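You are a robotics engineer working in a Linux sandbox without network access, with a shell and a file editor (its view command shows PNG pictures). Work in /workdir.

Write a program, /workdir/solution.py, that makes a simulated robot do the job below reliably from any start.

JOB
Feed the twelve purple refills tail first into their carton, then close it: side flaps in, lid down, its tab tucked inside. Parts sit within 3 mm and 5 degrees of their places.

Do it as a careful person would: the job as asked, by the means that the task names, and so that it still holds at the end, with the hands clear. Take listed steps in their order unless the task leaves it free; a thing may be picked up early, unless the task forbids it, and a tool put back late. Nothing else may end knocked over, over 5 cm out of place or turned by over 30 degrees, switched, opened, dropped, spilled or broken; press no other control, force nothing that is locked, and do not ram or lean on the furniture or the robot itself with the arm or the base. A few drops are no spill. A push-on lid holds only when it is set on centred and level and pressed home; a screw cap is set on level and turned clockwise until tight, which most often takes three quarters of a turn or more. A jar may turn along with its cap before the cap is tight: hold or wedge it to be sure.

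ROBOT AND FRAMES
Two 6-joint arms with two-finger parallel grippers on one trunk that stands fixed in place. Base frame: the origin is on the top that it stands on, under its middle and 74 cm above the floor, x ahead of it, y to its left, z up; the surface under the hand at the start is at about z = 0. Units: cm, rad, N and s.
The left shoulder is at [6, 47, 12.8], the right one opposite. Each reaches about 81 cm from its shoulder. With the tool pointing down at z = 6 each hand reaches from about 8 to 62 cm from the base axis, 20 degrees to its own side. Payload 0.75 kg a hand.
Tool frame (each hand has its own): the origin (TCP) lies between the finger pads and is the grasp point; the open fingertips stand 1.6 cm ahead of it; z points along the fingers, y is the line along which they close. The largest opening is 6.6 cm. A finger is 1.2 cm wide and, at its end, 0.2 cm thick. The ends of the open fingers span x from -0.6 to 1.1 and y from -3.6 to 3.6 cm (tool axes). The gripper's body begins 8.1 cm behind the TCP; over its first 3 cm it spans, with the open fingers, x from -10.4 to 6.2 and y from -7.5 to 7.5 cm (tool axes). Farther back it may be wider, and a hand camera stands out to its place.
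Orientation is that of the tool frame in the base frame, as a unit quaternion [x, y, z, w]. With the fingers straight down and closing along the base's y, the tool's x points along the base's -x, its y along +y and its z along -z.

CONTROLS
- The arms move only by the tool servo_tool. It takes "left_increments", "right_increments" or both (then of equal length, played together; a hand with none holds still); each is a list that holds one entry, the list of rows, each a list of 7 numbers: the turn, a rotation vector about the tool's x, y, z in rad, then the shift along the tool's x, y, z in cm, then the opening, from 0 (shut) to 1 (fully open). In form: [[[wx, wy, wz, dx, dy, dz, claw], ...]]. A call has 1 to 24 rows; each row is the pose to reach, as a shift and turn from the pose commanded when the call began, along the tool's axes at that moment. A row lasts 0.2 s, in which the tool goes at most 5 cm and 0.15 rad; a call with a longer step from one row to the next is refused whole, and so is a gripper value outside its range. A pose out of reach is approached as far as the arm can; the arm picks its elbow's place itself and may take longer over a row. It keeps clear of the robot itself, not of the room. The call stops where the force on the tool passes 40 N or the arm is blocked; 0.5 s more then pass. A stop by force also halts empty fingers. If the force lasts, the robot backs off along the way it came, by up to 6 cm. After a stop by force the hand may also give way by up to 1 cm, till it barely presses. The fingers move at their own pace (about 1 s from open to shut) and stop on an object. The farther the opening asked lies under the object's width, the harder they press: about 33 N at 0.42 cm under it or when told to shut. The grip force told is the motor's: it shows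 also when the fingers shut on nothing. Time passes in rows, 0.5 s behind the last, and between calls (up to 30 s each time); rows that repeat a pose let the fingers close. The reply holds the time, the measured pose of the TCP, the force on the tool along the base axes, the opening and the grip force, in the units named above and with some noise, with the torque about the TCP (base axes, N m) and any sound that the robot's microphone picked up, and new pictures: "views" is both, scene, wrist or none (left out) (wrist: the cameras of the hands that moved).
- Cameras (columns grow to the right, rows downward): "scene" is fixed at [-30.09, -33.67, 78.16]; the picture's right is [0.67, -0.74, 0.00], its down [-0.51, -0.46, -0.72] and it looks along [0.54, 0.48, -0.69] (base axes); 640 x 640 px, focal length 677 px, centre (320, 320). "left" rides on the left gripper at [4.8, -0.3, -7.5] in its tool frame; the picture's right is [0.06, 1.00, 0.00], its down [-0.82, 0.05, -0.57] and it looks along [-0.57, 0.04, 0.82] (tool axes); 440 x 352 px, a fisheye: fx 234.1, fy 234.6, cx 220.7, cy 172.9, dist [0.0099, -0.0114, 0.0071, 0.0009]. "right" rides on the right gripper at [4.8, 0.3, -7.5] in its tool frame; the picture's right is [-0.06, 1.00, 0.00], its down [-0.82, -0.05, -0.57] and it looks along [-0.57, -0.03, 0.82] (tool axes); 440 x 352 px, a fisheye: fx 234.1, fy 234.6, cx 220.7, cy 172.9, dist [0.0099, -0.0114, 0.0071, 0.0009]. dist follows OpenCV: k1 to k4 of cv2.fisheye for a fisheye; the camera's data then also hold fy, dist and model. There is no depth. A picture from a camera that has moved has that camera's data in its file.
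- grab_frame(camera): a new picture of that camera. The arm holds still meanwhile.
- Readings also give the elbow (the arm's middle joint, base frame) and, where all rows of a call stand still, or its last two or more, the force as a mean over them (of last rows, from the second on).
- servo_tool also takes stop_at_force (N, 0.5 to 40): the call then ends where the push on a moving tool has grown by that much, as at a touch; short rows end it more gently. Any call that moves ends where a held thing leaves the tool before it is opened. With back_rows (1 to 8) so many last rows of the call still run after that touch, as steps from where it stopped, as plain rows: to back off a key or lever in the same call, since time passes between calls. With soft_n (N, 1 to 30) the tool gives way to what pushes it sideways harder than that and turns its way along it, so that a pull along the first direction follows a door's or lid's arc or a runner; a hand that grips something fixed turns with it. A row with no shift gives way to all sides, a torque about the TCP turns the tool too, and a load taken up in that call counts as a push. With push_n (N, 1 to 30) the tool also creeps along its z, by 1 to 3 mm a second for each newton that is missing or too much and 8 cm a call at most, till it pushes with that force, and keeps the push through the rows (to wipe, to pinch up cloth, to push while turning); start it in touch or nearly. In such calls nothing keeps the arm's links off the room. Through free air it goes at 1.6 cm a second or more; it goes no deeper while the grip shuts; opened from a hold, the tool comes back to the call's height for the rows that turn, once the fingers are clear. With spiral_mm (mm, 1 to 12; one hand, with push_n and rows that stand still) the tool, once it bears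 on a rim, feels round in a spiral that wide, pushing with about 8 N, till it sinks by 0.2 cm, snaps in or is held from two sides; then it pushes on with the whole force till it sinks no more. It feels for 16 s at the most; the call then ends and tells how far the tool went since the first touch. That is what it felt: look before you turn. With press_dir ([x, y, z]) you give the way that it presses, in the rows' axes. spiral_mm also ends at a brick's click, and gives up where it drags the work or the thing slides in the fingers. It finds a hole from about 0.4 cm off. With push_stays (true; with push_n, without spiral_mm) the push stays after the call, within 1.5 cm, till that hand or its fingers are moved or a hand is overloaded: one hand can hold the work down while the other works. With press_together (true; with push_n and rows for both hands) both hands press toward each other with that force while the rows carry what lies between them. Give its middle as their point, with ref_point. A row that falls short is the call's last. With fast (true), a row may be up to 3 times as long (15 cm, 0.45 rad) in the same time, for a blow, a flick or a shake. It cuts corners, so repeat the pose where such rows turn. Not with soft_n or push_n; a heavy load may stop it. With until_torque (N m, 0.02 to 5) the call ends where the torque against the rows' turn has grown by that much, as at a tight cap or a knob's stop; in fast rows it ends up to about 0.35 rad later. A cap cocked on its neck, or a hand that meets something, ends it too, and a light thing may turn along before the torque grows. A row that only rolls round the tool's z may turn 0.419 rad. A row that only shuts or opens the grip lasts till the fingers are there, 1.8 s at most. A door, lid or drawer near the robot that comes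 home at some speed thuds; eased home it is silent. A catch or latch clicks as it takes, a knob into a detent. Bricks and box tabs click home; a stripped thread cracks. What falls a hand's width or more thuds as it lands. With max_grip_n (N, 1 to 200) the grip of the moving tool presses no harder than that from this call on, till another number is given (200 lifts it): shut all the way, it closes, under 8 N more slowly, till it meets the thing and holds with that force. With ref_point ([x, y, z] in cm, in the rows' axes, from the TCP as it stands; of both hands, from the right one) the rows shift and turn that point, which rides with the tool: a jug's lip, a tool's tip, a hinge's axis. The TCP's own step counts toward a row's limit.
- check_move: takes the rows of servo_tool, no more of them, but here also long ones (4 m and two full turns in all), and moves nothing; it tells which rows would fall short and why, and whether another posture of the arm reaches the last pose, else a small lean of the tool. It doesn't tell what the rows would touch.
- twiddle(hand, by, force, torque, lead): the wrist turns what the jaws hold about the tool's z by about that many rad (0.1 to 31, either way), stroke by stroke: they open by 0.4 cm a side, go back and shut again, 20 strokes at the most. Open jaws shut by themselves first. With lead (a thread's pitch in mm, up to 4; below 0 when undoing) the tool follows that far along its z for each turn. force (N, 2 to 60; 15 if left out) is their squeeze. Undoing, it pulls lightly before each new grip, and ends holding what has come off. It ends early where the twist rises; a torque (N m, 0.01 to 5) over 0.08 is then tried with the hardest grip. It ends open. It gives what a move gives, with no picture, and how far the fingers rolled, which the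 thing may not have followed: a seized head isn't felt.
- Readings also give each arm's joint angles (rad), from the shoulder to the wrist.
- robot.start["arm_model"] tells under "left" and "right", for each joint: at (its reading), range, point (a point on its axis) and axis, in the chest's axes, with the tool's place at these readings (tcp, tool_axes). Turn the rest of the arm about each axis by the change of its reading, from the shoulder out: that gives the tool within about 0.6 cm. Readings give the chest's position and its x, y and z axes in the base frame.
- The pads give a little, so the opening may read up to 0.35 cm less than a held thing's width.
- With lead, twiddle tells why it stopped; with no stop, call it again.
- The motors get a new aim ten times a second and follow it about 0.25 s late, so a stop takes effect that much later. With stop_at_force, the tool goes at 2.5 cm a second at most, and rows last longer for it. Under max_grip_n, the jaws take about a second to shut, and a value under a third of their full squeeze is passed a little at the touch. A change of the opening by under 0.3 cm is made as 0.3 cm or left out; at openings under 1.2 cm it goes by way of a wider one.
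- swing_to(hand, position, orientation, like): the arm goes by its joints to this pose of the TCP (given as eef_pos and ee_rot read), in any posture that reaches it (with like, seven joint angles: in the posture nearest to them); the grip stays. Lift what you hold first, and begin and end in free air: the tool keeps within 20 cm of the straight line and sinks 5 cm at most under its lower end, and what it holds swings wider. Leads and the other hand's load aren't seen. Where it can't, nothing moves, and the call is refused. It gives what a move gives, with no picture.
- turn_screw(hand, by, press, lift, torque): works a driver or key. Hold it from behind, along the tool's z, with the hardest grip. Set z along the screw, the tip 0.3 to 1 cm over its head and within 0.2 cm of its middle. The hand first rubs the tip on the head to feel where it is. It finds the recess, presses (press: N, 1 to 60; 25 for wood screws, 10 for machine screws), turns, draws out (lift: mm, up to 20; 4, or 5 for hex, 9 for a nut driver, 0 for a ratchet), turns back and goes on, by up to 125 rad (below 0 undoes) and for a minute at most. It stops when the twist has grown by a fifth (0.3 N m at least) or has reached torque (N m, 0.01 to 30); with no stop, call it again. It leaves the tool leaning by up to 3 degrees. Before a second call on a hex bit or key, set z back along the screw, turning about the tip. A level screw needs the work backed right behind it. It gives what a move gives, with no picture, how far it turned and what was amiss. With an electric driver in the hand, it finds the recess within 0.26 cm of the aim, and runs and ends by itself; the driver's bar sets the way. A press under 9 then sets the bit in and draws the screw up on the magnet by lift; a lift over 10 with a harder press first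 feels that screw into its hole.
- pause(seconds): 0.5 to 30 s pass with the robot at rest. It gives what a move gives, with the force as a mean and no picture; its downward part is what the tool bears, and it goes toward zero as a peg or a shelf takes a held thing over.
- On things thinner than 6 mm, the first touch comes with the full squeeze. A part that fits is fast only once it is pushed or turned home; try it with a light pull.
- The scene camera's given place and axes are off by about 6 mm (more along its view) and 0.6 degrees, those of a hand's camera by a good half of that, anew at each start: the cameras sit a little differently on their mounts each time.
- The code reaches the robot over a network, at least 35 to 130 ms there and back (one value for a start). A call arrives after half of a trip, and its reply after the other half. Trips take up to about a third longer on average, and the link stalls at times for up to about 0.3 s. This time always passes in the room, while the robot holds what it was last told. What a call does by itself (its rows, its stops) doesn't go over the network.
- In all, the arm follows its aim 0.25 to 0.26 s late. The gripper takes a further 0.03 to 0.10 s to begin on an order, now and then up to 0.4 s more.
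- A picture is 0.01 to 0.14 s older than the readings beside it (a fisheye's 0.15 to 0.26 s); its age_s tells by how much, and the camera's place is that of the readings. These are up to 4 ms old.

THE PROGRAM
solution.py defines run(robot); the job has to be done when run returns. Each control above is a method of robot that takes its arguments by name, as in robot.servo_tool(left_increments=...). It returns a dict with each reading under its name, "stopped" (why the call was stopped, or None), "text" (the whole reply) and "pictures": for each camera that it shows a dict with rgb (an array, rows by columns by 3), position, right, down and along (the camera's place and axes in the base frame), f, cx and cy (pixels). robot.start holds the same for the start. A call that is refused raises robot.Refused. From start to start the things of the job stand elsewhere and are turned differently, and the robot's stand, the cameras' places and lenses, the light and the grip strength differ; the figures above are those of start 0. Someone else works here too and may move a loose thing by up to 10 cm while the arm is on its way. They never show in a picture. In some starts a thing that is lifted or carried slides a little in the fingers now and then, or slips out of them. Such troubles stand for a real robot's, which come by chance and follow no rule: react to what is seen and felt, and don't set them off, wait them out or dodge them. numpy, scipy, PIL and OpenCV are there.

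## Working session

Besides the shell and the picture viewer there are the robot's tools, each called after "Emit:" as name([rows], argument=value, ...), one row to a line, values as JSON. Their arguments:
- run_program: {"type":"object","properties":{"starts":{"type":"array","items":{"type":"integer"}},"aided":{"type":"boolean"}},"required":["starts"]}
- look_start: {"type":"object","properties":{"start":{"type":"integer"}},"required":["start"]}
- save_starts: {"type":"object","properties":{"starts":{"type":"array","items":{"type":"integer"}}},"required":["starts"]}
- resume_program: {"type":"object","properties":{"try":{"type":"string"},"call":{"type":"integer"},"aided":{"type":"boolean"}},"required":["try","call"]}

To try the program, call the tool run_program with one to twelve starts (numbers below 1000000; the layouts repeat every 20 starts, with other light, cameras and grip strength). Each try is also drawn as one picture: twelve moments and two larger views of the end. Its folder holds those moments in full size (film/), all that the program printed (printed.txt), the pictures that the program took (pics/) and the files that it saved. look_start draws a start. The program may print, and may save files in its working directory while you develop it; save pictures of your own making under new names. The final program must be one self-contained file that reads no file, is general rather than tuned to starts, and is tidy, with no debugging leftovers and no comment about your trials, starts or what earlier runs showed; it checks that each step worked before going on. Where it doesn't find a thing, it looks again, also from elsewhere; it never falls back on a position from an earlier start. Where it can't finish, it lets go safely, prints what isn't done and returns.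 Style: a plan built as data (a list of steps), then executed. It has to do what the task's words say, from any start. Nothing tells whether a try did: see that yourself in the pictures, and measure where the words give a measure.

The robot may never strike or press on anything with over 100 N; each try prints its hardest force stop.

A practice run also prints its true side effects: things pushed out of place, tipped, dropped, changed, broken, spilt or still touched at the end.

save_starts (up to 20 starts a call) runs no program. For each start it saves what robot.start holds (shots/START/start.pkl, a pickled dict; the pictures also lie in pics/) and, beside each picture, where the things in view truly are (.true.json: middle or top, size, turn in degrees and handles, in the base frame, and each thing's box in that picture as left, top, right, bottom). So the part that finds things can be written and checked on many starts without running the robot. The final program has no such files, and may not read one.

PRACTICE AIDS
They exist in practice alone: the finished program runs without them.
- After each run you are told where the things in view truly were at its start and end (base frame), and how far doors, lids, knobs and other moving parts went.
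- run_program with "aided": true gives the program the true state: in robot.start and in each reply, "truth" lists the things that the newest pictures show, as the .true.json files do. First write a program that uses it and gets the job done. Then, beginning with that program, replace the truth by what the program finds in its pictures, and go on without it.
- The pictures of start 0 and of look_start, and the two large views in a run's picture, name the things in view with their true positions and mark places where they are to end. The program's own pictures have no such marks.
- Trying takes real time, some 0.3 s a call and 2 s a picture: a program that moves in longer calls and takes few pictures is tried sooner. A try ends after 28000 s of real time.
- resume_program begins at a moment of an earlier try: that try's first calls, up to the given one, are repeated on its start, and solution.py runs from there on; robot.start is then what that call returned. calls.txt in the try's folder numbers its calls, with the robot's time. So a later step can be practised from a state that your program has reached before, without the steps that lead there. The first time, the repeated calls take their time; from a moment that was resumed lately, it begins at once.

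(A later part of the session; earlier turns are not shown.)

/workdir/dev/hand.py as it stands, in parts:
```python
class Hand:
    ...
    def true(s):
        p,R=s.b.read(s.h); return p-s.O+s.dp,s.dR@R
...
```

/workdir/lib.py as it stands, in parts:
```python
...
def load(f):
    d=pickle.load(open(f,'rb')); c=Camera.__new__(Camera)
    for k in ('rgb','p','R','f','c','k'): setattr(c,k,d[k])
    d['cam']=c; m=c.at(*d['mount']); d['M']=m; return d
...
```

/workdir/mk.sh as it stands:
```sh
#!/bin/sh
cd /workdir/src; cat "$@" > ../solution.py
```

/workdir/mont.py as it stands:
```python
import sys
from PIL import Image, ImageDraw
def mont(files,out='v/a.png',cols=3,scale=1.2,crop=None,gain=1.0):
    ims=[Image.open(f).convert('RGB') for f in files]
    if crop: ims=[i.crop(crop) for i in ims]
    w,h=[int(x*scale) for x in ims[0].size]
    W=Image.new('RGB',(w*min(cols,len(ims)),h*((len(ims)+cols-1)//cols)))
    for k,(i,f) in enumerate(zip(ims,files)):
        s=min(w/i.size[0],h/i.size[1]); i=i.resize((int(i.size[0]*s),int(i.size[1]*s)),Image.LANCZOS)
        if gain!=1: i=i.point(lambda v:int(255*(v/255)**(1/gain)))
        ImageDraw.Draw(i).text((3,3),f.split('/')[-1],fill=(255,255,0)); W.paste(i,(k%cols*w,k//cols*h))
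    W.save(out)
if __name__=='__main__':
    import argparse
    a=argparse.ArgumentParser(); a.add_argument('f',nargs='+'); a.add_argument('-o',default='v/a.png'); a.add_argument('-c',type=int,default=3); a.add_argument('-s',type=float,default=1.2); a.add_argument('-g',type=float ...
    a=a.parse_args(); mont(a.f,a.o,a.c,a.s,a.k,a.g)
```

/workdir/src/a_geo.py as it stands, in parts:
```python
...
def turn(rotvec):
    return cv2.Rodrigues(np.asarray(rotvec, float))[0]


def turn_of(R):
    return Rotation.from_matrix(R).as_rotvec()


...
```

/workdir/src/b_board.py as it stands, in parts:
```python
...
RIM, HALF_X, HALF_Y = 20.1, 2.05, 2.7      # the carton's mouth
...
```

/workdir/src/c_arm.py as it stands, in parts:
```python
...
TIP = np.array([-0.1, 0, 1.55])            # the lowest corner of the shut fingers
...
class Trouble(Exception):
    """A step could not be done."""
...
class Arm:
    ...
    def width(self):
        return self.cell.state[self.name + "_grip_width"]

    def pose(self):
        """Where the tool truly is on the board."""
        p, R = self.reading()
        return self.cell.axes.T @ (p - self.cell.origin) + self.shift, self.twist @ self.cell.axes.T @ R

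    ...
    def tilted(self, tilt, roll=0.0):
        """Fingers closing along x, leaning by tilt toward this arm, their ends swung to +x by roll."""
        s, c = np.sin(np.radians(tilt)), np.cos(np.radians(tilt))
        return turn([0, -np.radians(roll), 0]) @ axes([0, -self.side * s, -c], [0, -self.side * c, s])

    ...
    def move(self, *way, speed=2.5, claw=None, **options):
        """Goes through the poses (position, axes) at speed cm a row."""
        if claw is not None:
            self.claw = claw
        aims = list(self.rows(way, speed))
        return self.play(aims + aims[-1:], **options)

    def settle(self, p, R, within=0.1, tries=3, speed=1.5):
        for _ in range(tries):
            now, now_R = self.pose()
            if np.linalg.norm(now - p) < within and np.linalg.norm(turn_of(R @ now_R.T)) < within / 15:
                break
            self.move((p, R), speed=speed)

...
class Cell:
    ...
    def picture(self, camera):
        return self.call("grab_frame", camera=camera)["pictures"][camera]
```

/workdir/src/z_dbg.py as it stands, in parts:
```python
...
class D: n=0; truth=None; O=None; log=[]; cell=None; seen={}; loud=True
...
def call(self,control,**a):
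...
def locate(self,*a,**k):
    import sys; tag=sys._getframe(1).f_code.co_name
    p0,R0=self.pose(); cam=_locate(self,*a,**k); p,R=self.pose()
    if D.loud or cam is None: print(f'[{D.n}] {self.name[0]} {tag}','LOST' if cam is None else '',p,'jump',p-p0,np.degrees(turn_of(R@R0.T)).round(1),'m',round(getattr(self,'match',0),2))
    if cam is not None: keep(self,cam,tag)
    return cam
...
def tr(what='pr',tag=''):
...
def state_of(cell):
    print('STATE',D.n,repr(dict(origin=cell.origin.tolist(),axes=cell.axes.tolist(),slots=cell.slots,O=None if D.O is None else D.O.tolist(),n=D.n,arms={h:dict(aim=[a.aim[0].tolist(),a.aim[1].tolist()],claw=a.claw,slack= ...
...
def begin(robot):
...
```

View /workdir/v/b.png

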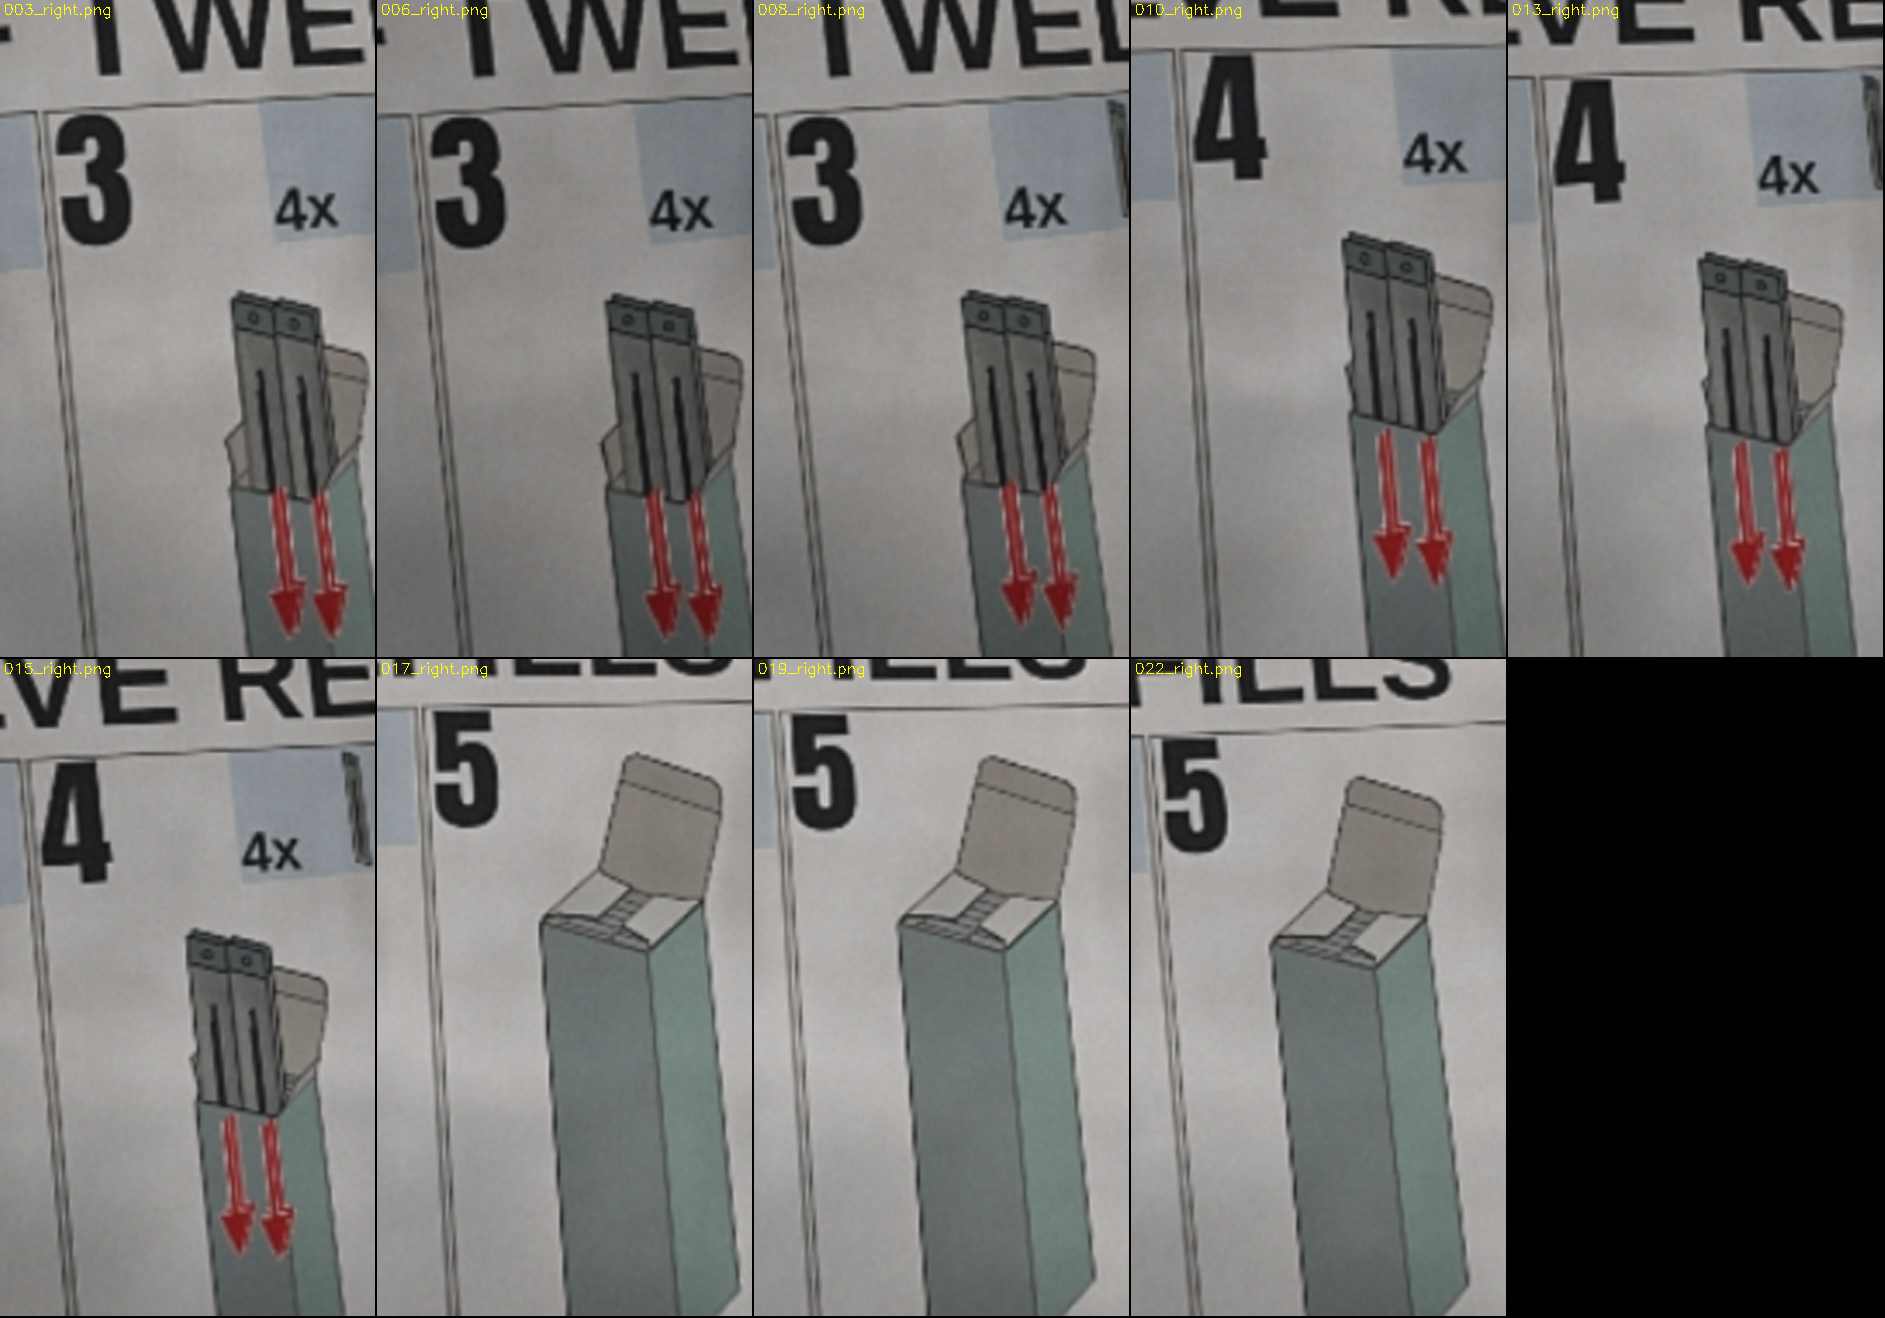

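View /workdir/start0/pics/000_scene.png

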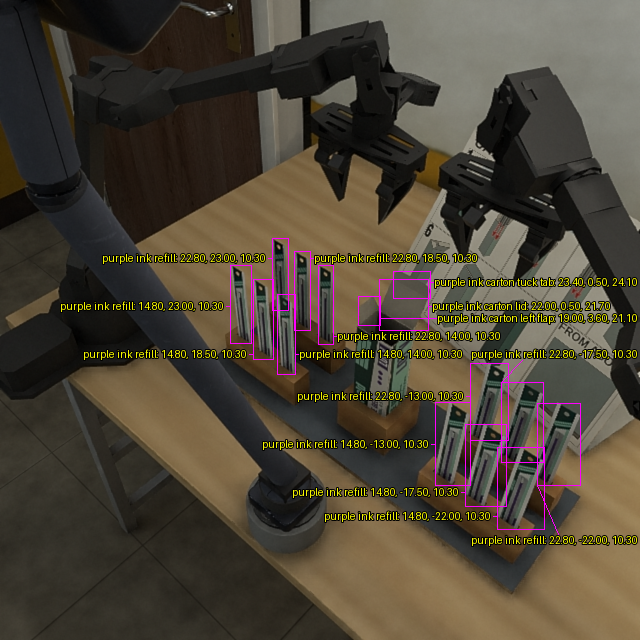

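```bash
cd /workdir; ls dev; for r in 004 005 006 007; do echo == $r; grep -n -i "lid\|flap" runs/${r}_start0/printed.txt | cut -c1-200 | tail -22; done; python - <<'E'
import json
for t in json.load(open('shots/0/pics/000_scene.true.json')) if isinstance(json.load(open('shots/0/pics/000_scene.true.json')),list) else json.load(open('shots/0/pics/000_scene.true.json')).values():
    if isinstance(t,list):
        for u in t:
            if 'carton' in u['name']: print(u)
    elif isinstance(t,dict) and 'carton' in t.get('name',''): print(t)
E
```

```text
arm.py
base.py
e1.py
e2.py
e3.py
e4.py
e6.py
fit.py
hand.py
== 004
54:   truth: right flap 118.0 | lid 121.9 | left flap 112.0 | tuck tab 12.0 | 
59:   truth: right flap 118.0 | lid 121.9 | left flap 112.0 | tuck tab 12.0 | 
64:   truth: right flap 118.0 | lid 121.8 | left flap 112.0 | tuck tab 12.0 | 
69:   truth: right flap 118.0 | lid 121.8 | left flap 112.0 | tuck tab 12.0 | 
74:   truth: lid 121.7 | right flap 118.0 | tuck tab 12.0 | left flap 112.0 | 
79:   truth: lid 121.7 | tuck tab 12.0 | right flap 118.0 | left flap 112.0 | 
84:   truth: lid 122.4 | right flap 118.0 | left flap 112.0 | tuck tab 12.0 | 
88:   truth: lid 123.4 | right flap 118.0 | left flap 112.0 | tuck tab 12.0 | 
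91:   truth: tuck tab 12.0 | lid 123.4 | right flap 118.0 | left flap 112.0 | 
114:   truth: left flap 112.0 | lid 123.3 | tuck tab 12.0 | carton [ 0.   0.  10.7] -90.0 0 | 
120:   truth: left flap 112.0 | tuck tab 12.0 | lid 123.3 | right flap 118.0 | 
129:   truth: tuck tab 12.0 | lid 123.3 | right flap 118.0 | left flap 112.0 | 
138:   truth: tuck tab 12.0 | lid 123.3 | left flap 112.0 | right flap 118.0 | 
144:   truth: left flap 112.0 | right flap 118.0 | lid 123.3 | tuck tab 12.0 | 
150:   truth: left flap 112.0 | right flap 118.0 | lid 123.3 | tuck tab 12.0 | 
156:   truth: left flap 112.0 | right flap 118.0 | lid 123.3 | tuck tab 12.0 | 
162:   truth: left flap 112.0 | lid 123.3 | right flap 118.0 | tuck tab 12.0 | 
168:   truth: left flap 112.0 | lid 123.2 | right flap 118.0 | tuck tab 12.0 | 
174:   truth: left flap 112.0 | lid 123.1 | tuck tab 12.0 | right flap 118.0 | 
180:   truth: left flap 112.0 | lid 123.1 | tuck tab 12.0 | right flap 118.0 | 
185:   truth: left flap 112.0 | lid 123.0 | tuck tab 12.0 | right flap 118.0 | 
189:   truth: tuck tab 12.0 | lid 123.0 | left flap 112.0 | right flap 118.0 | 
== 005
7:   truth: left flap 112.0 | lid 122.0 | tuck tab 12.0 | right flap 118.0
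9:   truth: left flap 71.9 | lid 121.9 | tuck tab 12.0 | right flap 118.0
11:   truth: left flap 86.4 | lid 121.9 | tuck tab 12.0 | right flap 118.0
13:   truth: left flap 48.0 | lid 121.9 | tuck tab 12.0 | right flap 118.0
15:   truth: left flap 71.9 | lid 121.8 | tuck tab 12.0 | right flap 118.0
17:   truth: left flap 47.7 | lid 121.8 | right flap 118.0 | tuck tab 12.0
19:   truth: left flap 76.1 | lid 121.7 | tuck tab 12.0 | right flap 118.0
21:   truth: left flap 20.5 | lid 121.7 | right flap 118.0 | tuck tab 12.0 | 
35:   truth: left flap -0.1 | lid 121.6 | right flap 118.0 | tuck tab 12.0 | 
49:   truth: left flap 39.3 | lid 121.5 | tuck tab 12.0 | right flap 118.0 | 
63:   truth: left flap 39.3 | lid 121.5 | tuck tab 12.0 | right flap 118.0 | 
77:   truth: tuck tab 12.0 | lid 121.5 | left flap 39.3 | right flap 118.0 | 
91:   truth: tuck tab 40.9 | lid 119.8 | left flap 39.8 | right flap 118.0 | 
105:   truth: tuck tab 32.5 | lid 87.3 | left flap 40.0 | right flap 118.0 | 
119:   truth: tuck tab 23.0 | lid 72.2 | left flap 40.0 | right flap 118.0 | 
133:   truth: tuck tab 23.0 | lid 88.6 | left flap 39.9 | right flap 118.0 | 
147:   truth: tuck tab 17.3 | lid 95.9 | left flap 40.0 | right flap 118.0 | 
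161:   truth: tuck tab 16.5 | lid 92.8 | right flap 118.0 | left flap 40.1 | 
175:   truth: lid 95.4 | left flap 40.2 | tuck tab 15.9 | right flap 118.0 | 
189:   truth: lid 98.7 | left flap 38.0 | right flap 118.0 | tuck tab 13.2 | 
203:   truth: tuck tab 16.0 | lid 92.8 | left flap 39.7 | right flap 118.0 | 
== 006
== 007
{'name': 'purple ink carton tuck tab', 'centre': [23.4, 0.5, 24.1], 'handles': [[23.6, 0.5, 24.6]], 'moves': 'turns', 'axis': [0.0, -1.0, 0.0], 'pivot': [23.2, 0.5, 23.5], 'now': 12.0, 'shut_open': [100.0, 0.0], 'box': [393, 271, 430, 298]}
{'name': 'purple ink carton lid', 'centre': [22.0, 0.5, 21.7], 'handles': [[23.1, 0.5, 23.3]], 'moves': 'turns', 'axis': [0.0, 1.0, 0.0], 'pivot': [20.9, 0.5, 20.1], 'now': 122.0, 'shut_open': [0.0, 150.0], 'box': [379, 279, 428, 330]}
{'name': 'purple ink carton right flap', 'centre': [19.0, -2.7, 21.0], 'handles': [[18.8, -3.1, 21.7]], 'moves': 'turns', 'axis': [1.0, 0.0, 0.0], 'pivot': [18.8, -2.2, 20.1], 'now': 118.0, 'shut_open': [0.0, 140.0]}
{'name': 'purple ink carton left flap', 'centre': [19.0, 3.6, 21.1], 'handles': [[18.8, 3.9, 21.7]], 'moves': 'turns', 'axis': [-1.0, 0.0, 0.0], 'pivot': [18.8, 3.2, 20.1], 'now': 112.0, 'shut_open': [0.0, 140.0], 'box': [358, 296, 380, 325]}
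```

```bash
cd /workdir; cat > src/e7.py <<'E'
def must(a):
    if a.locate() is None: raise Trouble('lost')
def at(a,x,y,z,w=0,roll=0,tilt=40):
    """pose with the BACK fingertip's inner corner at x,y,z"""
    R=a.tilted(tilt,roll); c=turn([0,-np.radians(roll),0])[:,0]
    return np.array([x,y,z])-c*w/2-R@TIP,R
def tips(a):
    p,R=a.pose(); c=R[:,1]*np.sign(R[0,1]); w=a.width()
    return 'front %s back %s'%((p+R@TIP-c*w/2)[[0,2]],(p+R@TIP+c*w/2)[[0,2]])
def flap(a):
    s=a.side
    a.move(at(a,.2,7*s,25),at(a,.2,5.2*s,23),claw=0); must(a); a.settle(*at(a,.2,5.2*s,22.5)); 
    a.move(at(a,.2,5*s,20.8),at(a,.2,1.7*s,20.8),at(a,.2,1.3*s,20.0),speed=.5); must(a); print(tips(a)); tr('p','flap down')
    a.move(at(a,.2,1.3*s,23),speed=1); must(a); tr('p','flap up')
def run(robot):
    D.loud=False
    cell=begin(robot); L,Rr=cell.arms.values()
    for a in (L,Rr): a.move(([0,25*a.side,29],a.tilted(40)))
    flap(L); L.move(([0,20,29],L.tilted(40))); flap(Rr)
    Rr.move(([0,-12,26],Rr.tilted(65)),claw=1); must(Rr)
    state_of(cell)
    a=L; w=3.0
    def see(tag): must(Rr); tr('p',tag+' '+tips(a))
    a.move(at(a,6,6,27,w),at(a,5.6,0,26.5,w),claw=w/6.6); must(a); a.settle(*at(a,5.6,0,26,w)); see('over')
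    for x,z in ((5.4,23.2),(3.5,23.2),(2.05,23.2),(1.0,23.0),(0.1,22.4),(-.6,21.6),(-.85,20.9),(-.2,20.8),(.3,20.8),(.7,20.8),(1.1,20.8),(1.3,20.8),(1.3,20.55),(1.3,20.3),(1.3,20.1),(1.3,19.9)):
        a.move(at(a,x,0,z,w),speed=.4); 
        if z<21: must(a); a.settle(*at(a,x,0,z,w),.1,1)
        see(f'{x},{z}')
    a.move(at(a,1.3,0,24,w),speed=1); see('up')
E
./mk.sh a_geo.py b_board.py c_arm.py z_dbg.py e7.py
```

```text
(no output)
```

Emit:
run_program(starts=[0], aided=true)

```text
start 0: the program ran to its end; ended at 84 s after 92 calls; force stops 0; side effects: refill board is still touched; dozen lid is still touched; picture: runs/011_start0/film.png
truly, at the start (base frame, cm): purple ink refill middle [14.8, 14.0, 10.3], turned 180.0 degrees; purple ink refill middle [22.8, 14.0, 10.3], turned 180.0 degrees; purple ink refill middle [14.8, 18.5, 10.3], turned 180.0 degrees; purple ink refill middle [22.8, 18.5, 10.3], turned 180.0 degrees; purple ink refill middle [14.8, 23.0, 10.3], turned 180.0 degrees; purple ink refill middle [22.8, 23.0, 10.3], turned 180.0 degrees; purple ink refill middle [14.8, -13.0, 10.3], turned 180.0 degrees; purple ink refill middle [22.8, -13.0, 10.3], turned 180.0 degrees; purple ink refill middle [14.8, -17.5, 10.3], turned 180.0 degrees; purple ink refill middle [22.8, -17.5, 10.3], turned 180.0 degrees; purple ink refill middle [14.8, -22.0, 10.3], turned 180.0 degrees; purple ink refill middle [22.8, -22.0, 10.3], turned 180.0 degrees; purple ink carton tuck tab middle [23.4, 0.5, 24.1], turned to 12.0 degrees (shut 100.0, open 0.0); purple ink carton lid middle [22.0, 0.5, 21.7], turned to 122.0 degrees (shut 0.0, open 150.0); purple ink carton right flap middle [19.0, -2.7, 21.0], turned to 118.0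 degrees (shut 0.0, open 140.0); purple ink carton left flap middle [19.0, 3.6, 21.1], turned to 112.0 degrees (shut 0.0, open 140.0)
truly, at the end (base frame, cm): purple ink refill middle [10.2, 14.9, 10.4], turned -6.0 degrees; purple ink refill middle [18.2, 14.0, 10.6], turned -6.0 degrees; purple ink refill middle [10.7, 19.3, 10.4], turned -6.0 degrees; purple ink refill middle [18.8, 18.4, 10.6], turned -6.0 degrees; purple ink refill middle [11.3, 23.8, 10.4], turned -6.0 degrees; purple ink refill middle [19.7, 22.8, 10.6], turned 174.0 degrees; purple ink refill middle [7.3, -11.9, 10.4], turned -6.0 degrees; purple ink refill middle [15.3, -12.9, 10.6], turned -6.0 degrees; purple ink refill middle [6.8, -16.5, 10.4], turned -6.0 degrees; purple ink refill middle [14.8, -17.4, 10.6], turned -6.0 degrees; purple ink refill middle [6.3, -20.9, 10.4], turned -6.0 degrees; purple ink refill middle [14.3, -21.8, 10.6], turned -6.0 degrees; purple ink carton lid middle [13.8, 1.5, 22.5], turned to 73.1 degrees (shut 0.0, open 150.0); purple ink carton left flap middle [12.5, 3.5, 21.1], turned to 41.4 degrees (shut 0.0, open 140.0); purple ink carton tuck tab middle [12.7, 1.7, 25.1], turned to 12.0 degrees (shut 100.0, open 0.0); purple ink carton right flap middle [12.1, -0.4, 21.3], turned to 43.9 degrees (shut 0.0, open 140.0)
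truly, parts that move: purple ink carton tuck tab turns from 100 (shut) to 0 (open) degrees: 12 at the start, 12 to 12 on the way, 12 at the end; purple ink carton lid turns from 0 (shut) to 150 (open) degrees: 122 at the start, 71.5 to 122 on the way, 73.1 at the end; purple ink carton right flap turns from 0 (shut) to 140 (open) degrees: 118 at the start, -0 to 118 on the way, 43.9 at the end; purple ink carton left flap turns from 0 (shut) to 140 (open) degrees: 112 at the start, -0 to 112 on the way, 41.4 at the end
'tuck tab': 12.0} 
[42]   3.5,23.2 front [ 0.72 23.06] back [ 3.72 23.08] {'hinge': [2.0, -0.1, 20.1], 'left flap': 43.9, 'lid': 107.8, 'right flap': 43.4, 'tuck tab': 12.0} 
[44]   2.05,23.2 front [-0.86 23.24] back [ 2.14 23.23] {'hinge': [1.8, -0.1, 20.2], 'left flap': 44.0, 'lid': 91.1, 'right flap': 43.5, 'tuck tab': 12.0} 
[46]   1.0,23.0 front [-2.07 23.1 ] back [ 0.93 23.11] {'hinge': [1.6, -0.1, 20.3], 'left flap': 44.0, 'lid': 73.3, 'right flap': 43.6, 'tuck tab': 12.0} 
[48]   0.1,22.4 front [-2.24 22.84] back [ 0.8  22.87] {'hinge': [1.4, -0.1, 20.3], 'left flap': 43.5, 'lid': 72.9, 'right flap': 43.3, 'tuck tab': 12.0} 
[50]   -0.6,21.6 front [-2.41 22.24] back [ 0.69 22.28] {'hinge': [1.1, -0.1, 20.3], 'left flap': 41.9, 'lid': 72.1, 'right flap': 41.8, 'tuck tab': 12.0} 
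[54]   -0.85,20.9 front [-4.33 21.44] back [-1.19 21.45] {'hinge': [-1.9, -0.1, 21.4], 'left flap': 38.7, 'lid': 71.6, 'right flap': 38.7, 'tuck tab': 12.0} 
[58]   -0.2,20.8 front [-3.03 19.64] back [ 0.04 19.63] {'hinge': [-4.4, 0.3, 20.4], 'left flap': 1.9, 'lid': 91.6, 'right flap': 43.5, 'tuck tab': 12.0} 
[62]   0.3,20.8 front [-1.89 21.  ] back [ 1.18 21.04] {'hinge': [-4.2, 0.3, 20.4], 'left flap': 39.7, 'lid': 74.3, 'right flap': 48.7, 'tuck tab': 12.0} 
[66]   0.7,20.8 front [-2.48 21.4 ] back [ 0.62 21.38] {'hinge': [-4.8, 0.4, 20.6], 'left flap': 39.9, 'lid': 73.8, 'right flap': 47.3, 'tuck tab': 12.0} 
[70]   1.1,20.8 front [-1.71 20.8 ] back [ 1.39 20.8 ] {'hinge': [-4.2, 0.4, 20.3], 'left flap': 40.0, 'lid': 73.6, 'right flap': 45.9, 'tuck tab': 12.0} 
[74]   1.3,20.8 front [-1.76 20.79] back [ 1.34 20.79] {'hinge': [-4.2, 0.3, 20.3], 'left flap': 40.2, 'lid': 73.4, 'right flap': 45.0, 'tuck tab': 12.0} 
[78]   1.3,20.55 front [-1.77 20.57] back [ 1.33 20.57] {'hinge': [-4.2, 0.4, 20.3], 'left flap': 40.3, 'lid': 73.4, 'right flap': 44.4, 'tuck tab': 12.0} 
[82]   1.3,20.3 front [-1.72 20.44] back [ 1.42 20.44] {'hinge': [-4.2, 0.3, 20.3], 'left flap': 36.1, 'lid': 73.3, 'right flap': 44.0, 'tuck tab': 12.0} 
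[86]   1.3,20.1 front [-1.77 20.33] back [ 1.43 20.33] {'hinge': [-4.2, 0.4, 20.3], 'left flap': 28.7, 'lid': 88.8, 'right flap': 44.0, 'tuck tab': 12.0} 
[90]   1.3,19.9 front [-1.81 20.25] back [ 1.36 20.26] {'hinge': [-4.3, 0.6, 20.3], 'left flap': 26.7, 'lid': 89.4, 'right flap': 44.1, 'tuck tab': 12.0} 
[92]   up front [-2.39 21.48] back [ 0.68 21.41] {'hinge': [-4.6, 0.8, 20.6], 'left flap': 41.4, 'lid': 73.1, 'right flap': 43.9, 'tuck tab': 12.0}
```

```bash
cd /workdir; ls runs/011_start0/pics | tr '\n' ' '; python mont.py runs/011_start0/pics/0{38,42,44,46}_right.png -c 2 -s 2.1 -g 1.6
```

```text
000_left.json 000_left.png 000_right.json 000_right.png 000_scene.json 000_scene.png 005_left.json 005_left.png 007_left.json 007_left.png 009_right.json 009_right.png 013_right.json 013_right.png 018_left.json 018_left.png 024_left.json 024_left.png 026_left.json 026_left.png 030_right.json 030_right.png 036_right.json 036_right.png 038_right.json 038_right.png 040_right.json 040_right.png 043_left.json 043_left.png 045_right.json 045_right.png 047_right.json 047_right.png 050_right.json 050_right.png 052_right.json 052_right.png 054_right.json 054_right.png 057_right.json 057_right.png 059_right.json 059_right.png 061_left.json 061_left.png 064_right.json 064_right.png 066_left.json 066_left.png 068_right.json 068_right.png 070_left.json 070_left.png 073_right.json 073_right.png 075_left.json 075_left.png 077_right.json 077_right.png 079_left.json 079_left.png 082_right.json 082_right.png 084_left.json 084_left.png 086_right.json 086_right.png 088_left.json 088_left.png 090_right.json 090_right.png 093_left.json 093_left.png 095_right.json 095_right.png 097_left.json 097_left.png 099_right.json 099_right.png 101_left.json 101_left.png 104_right.json 104_right.png 106_right.json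 106_right.png Traceback (most recent call last):
  File "/workdir/mont.py", line 16, in <module>
    a=a.parse_args(); mont(a.f,a.o,a.c,a.s,a.k,a.g)
                      ~~~~^^^^^^^^^^^^^^^^^^^^^^^^^
  File "/workdir/mont.py", line 4, in mont
    ims=[Image.open(f).convert('RGB') for f in files]
         ~~~~~~~~~~^^^
    fp = builtins.open(filename, "rb")
FileNotFoundError: [Errno 2] No such file or directory: 'runs/011_start0/pics/042_right.png'
```

View /workdir/v/a.png

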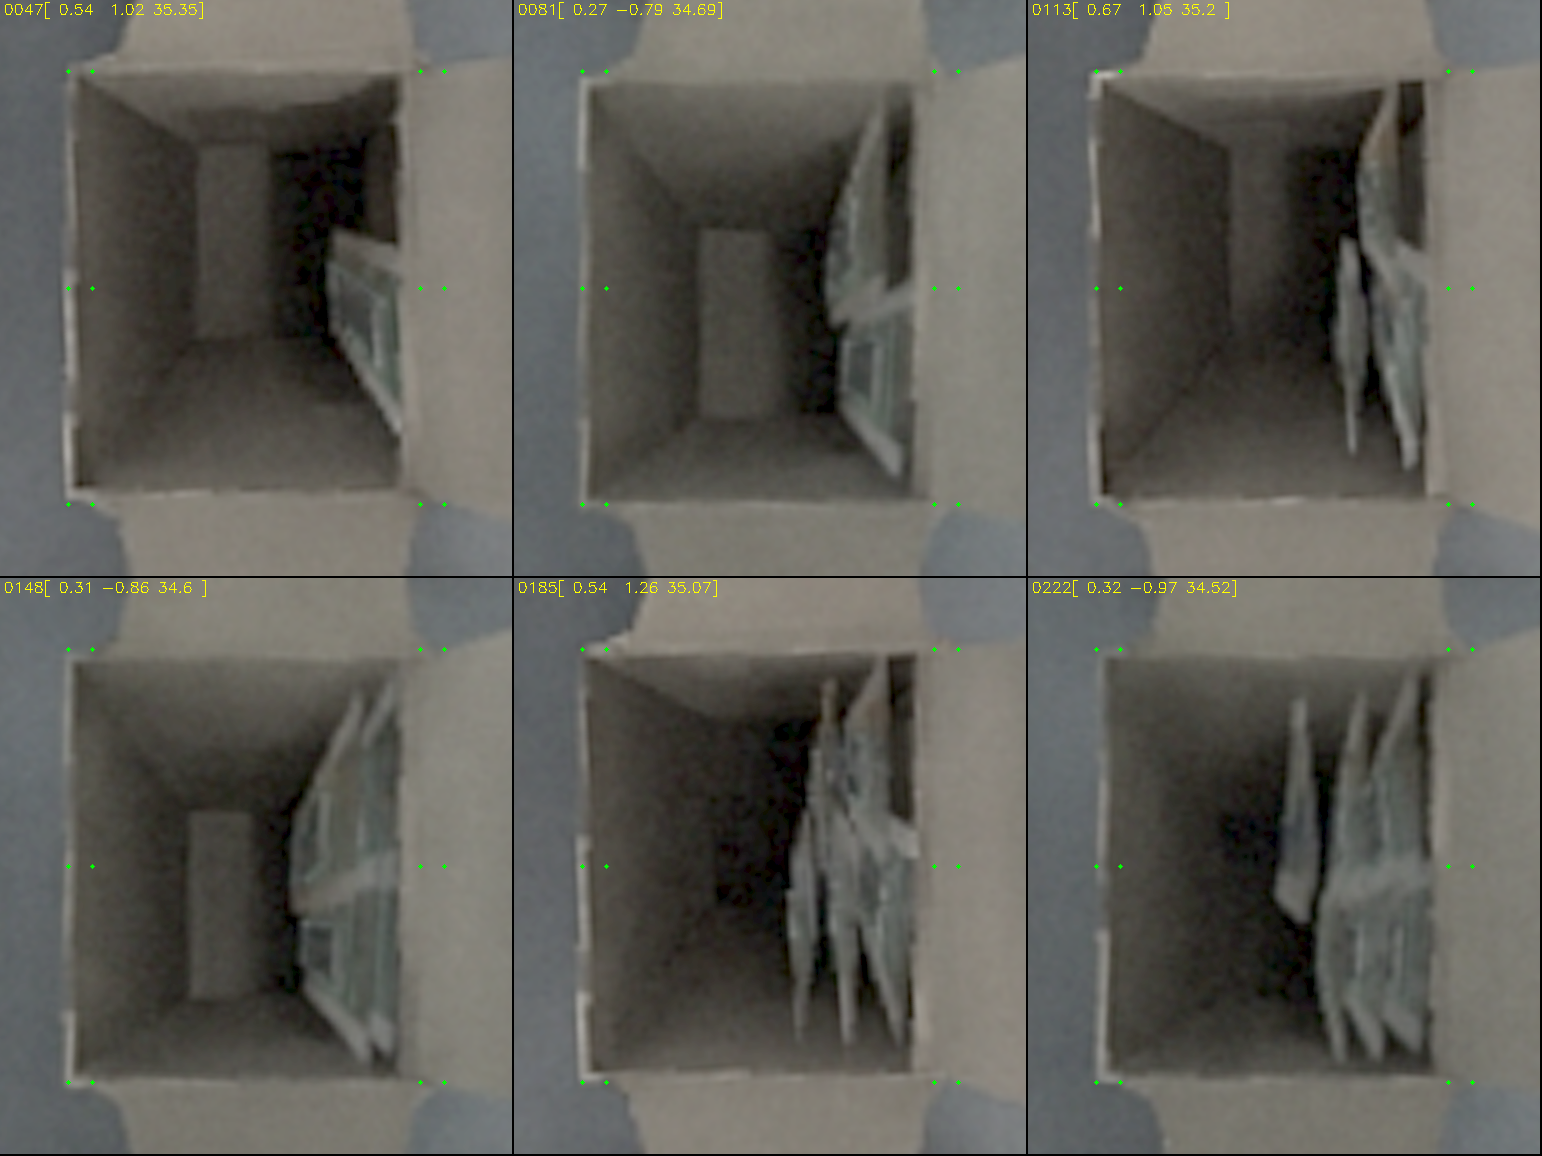

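```bash
cd /workdir; python mont.py runs/011_start0/pics/0{47,50,54,57}_right.png -c 2 -s 2.0 -g 1.6
```

```text
(no output)
```

View /workdir/v/a.png

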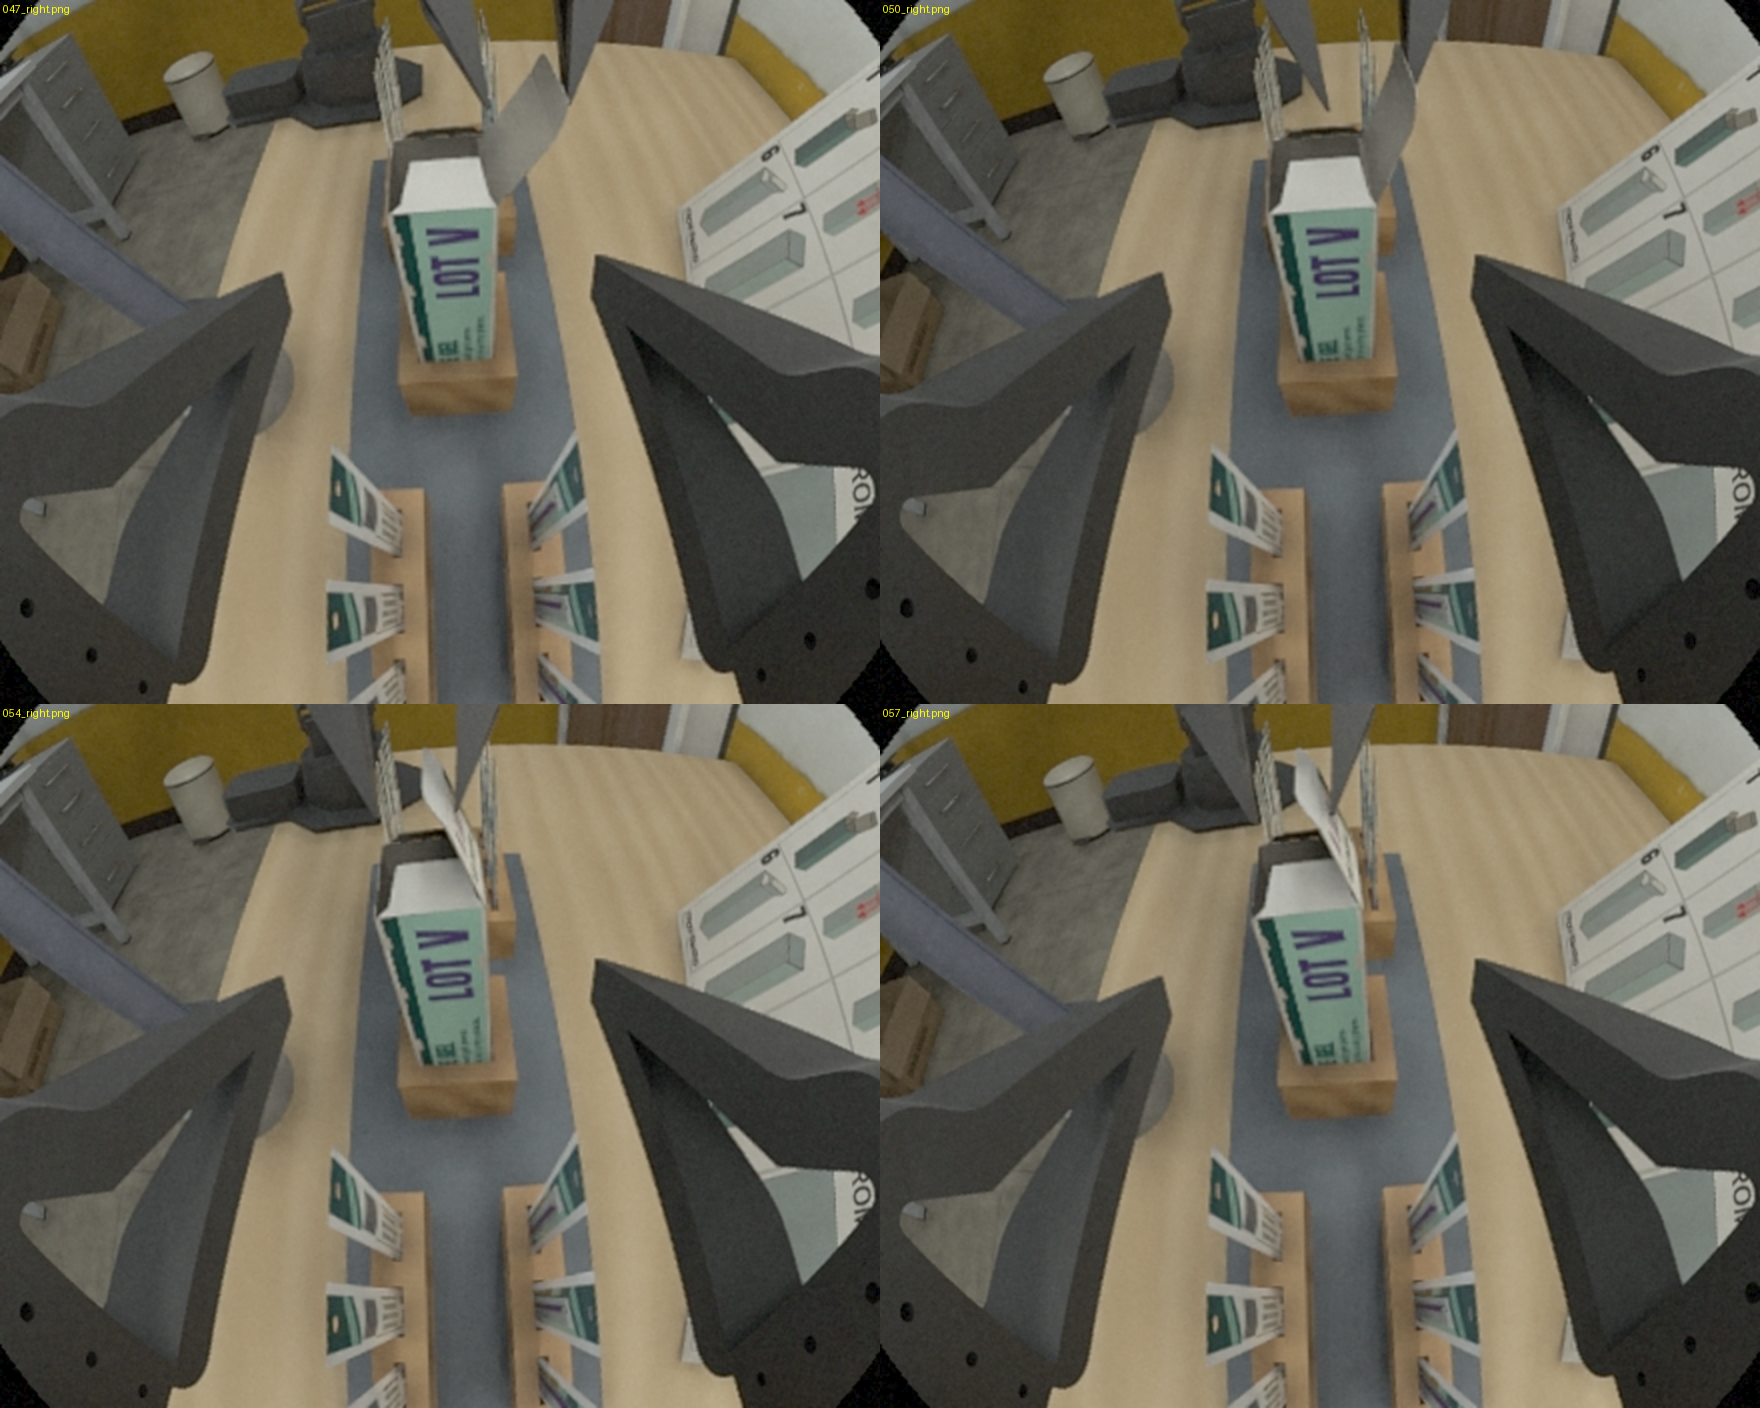

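```bash
cd /workdir; cat > src/e8.py <<'E'
def must(a):
    if a.locate() is None: raise Trouble('lost')
def at(a,x,y,h,w=0,roll=0,tilt=55):
    """pose with the FRONT fingertip's inner corner at x,y,RIM+h"""
    R=a.tilted(tilt,roll); c=turn([0,-np.radians(roll),0])[:,0]
    return np.array([x,y*a.side,RIM+h])+c*w/2-R@TIP,R
def tips(a):
    p,R=a.pose(); c=R[:,1]*np.sign(R[0,1]); w=a.width()
    return 'F %s B %s'%((p+R@TIP-c*w/2)-[0,0,RIM],(p+R@TIP+c*w/2)[[0,2]]-[0,RIM])
def glide(a,A,B,n):
    """from one (x,y,h,w,roll,tilt) to another in n rows, the opening in step"""
    way=[np.array(A)+(np.array(B)-np.array(A))*(i+1)/n for i in range(n)]
    aims=list(a.rows([at(a,*q) for q in way],9)); assert len(aims)==n,(len(aims),n)
    p0,R0=a.aim
    rows=[[*map(float, turn_of(R0.T @ R)), *map(float, R0.T @ (p - p0)), float(q[3]/6.6)] for (p,R,_),q in zip(aims,way)]
    a.cell.call('servo_tool',**{a.name+'_increments':[rows+rows[-1:]]}); a.aim,a.slack,a.claw=aims[-1][:2],aims[-1][2],B[3]/6.6
def flap(a,x,w,roll):
    a.move(at(a,x,8,4,w,roll),at(a,x,5.2,2,w,roll),claw=w/6.6); must(a); a.settle(*at(a,x,5.2,.5,w,roll)); must(a)
    a.move(at(a,x,5,.5,w,roll),at(a,x,1.7,.5,w,roll),at(a,x,1.35,.2,w,roll),speed=.5); must(a); a.settle(*at(a,x,1.35,.2,w,roll)); tr('p','flap down '+tips(a))
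def run(robot):
    D.loud=False
    cell=begin(robot); L,Rr=cell.arms.values()
    for a in (L,Rr): a.move(([0,25*a.side,29],a.tilted(40)))
    state_of(cell)
    flap(Rr,-.7,0,35); flap(L,-.4,6.6,15)
    def see(tag,c=L): c.locate(); tr('p',tag+' '+tips(L))
    q=(-.4,1.35,.2,6.6,15,55)
    for n in ((-.4,1.35,.2,4,18,55),(-.4,1.35,.2,3,22,55),(-.5,1.35,.2,2.2,22,55),(-1,1.35,.2,2.2,22,55)):
        glide(L,q,n,8); q=n; see(str(n)); cell.picture('scene')
    Rr.move(at(Rr,-1,2.5,.5,0,35),at(Rr,-2,6,1,0,35),speed=.6); see('R out')
    Rr.move(([0,-13,23],Rr.tilted(80)),claw=1); see('obs',Rr)
    state_of(cell)
    for n in ((-2.8,1.2,.7,4,5,55),(-4.3,.5,.9,4,0,50),(-3.4,0,.8,2.8,0,45),(-3,0,.8,2.8,0,45),(-2.6,0,.8,2.8,0,45),(-2.2,0,.75,2.8,0,45),(-1.85,0,.7,2.8,0,45),(-1.85,0,.45,2.8,0,45),(-1.85,0,.2,2.8,0,45),(-1.85,0,0,2.8,0,45),(-1.85,0,-.2,2.8,0,45),(-1.85,0,4,2.8,0,45)):
        glide(L,q,n,8); q=n; L.locate(); L.settle(*at(L,*n),.1,1); see(str(n[:4]),Rr)
E
./mk.sh a_geo.py b_board.py c_arm.py z_dbg.py e8.py
```

```text
(no output)
```

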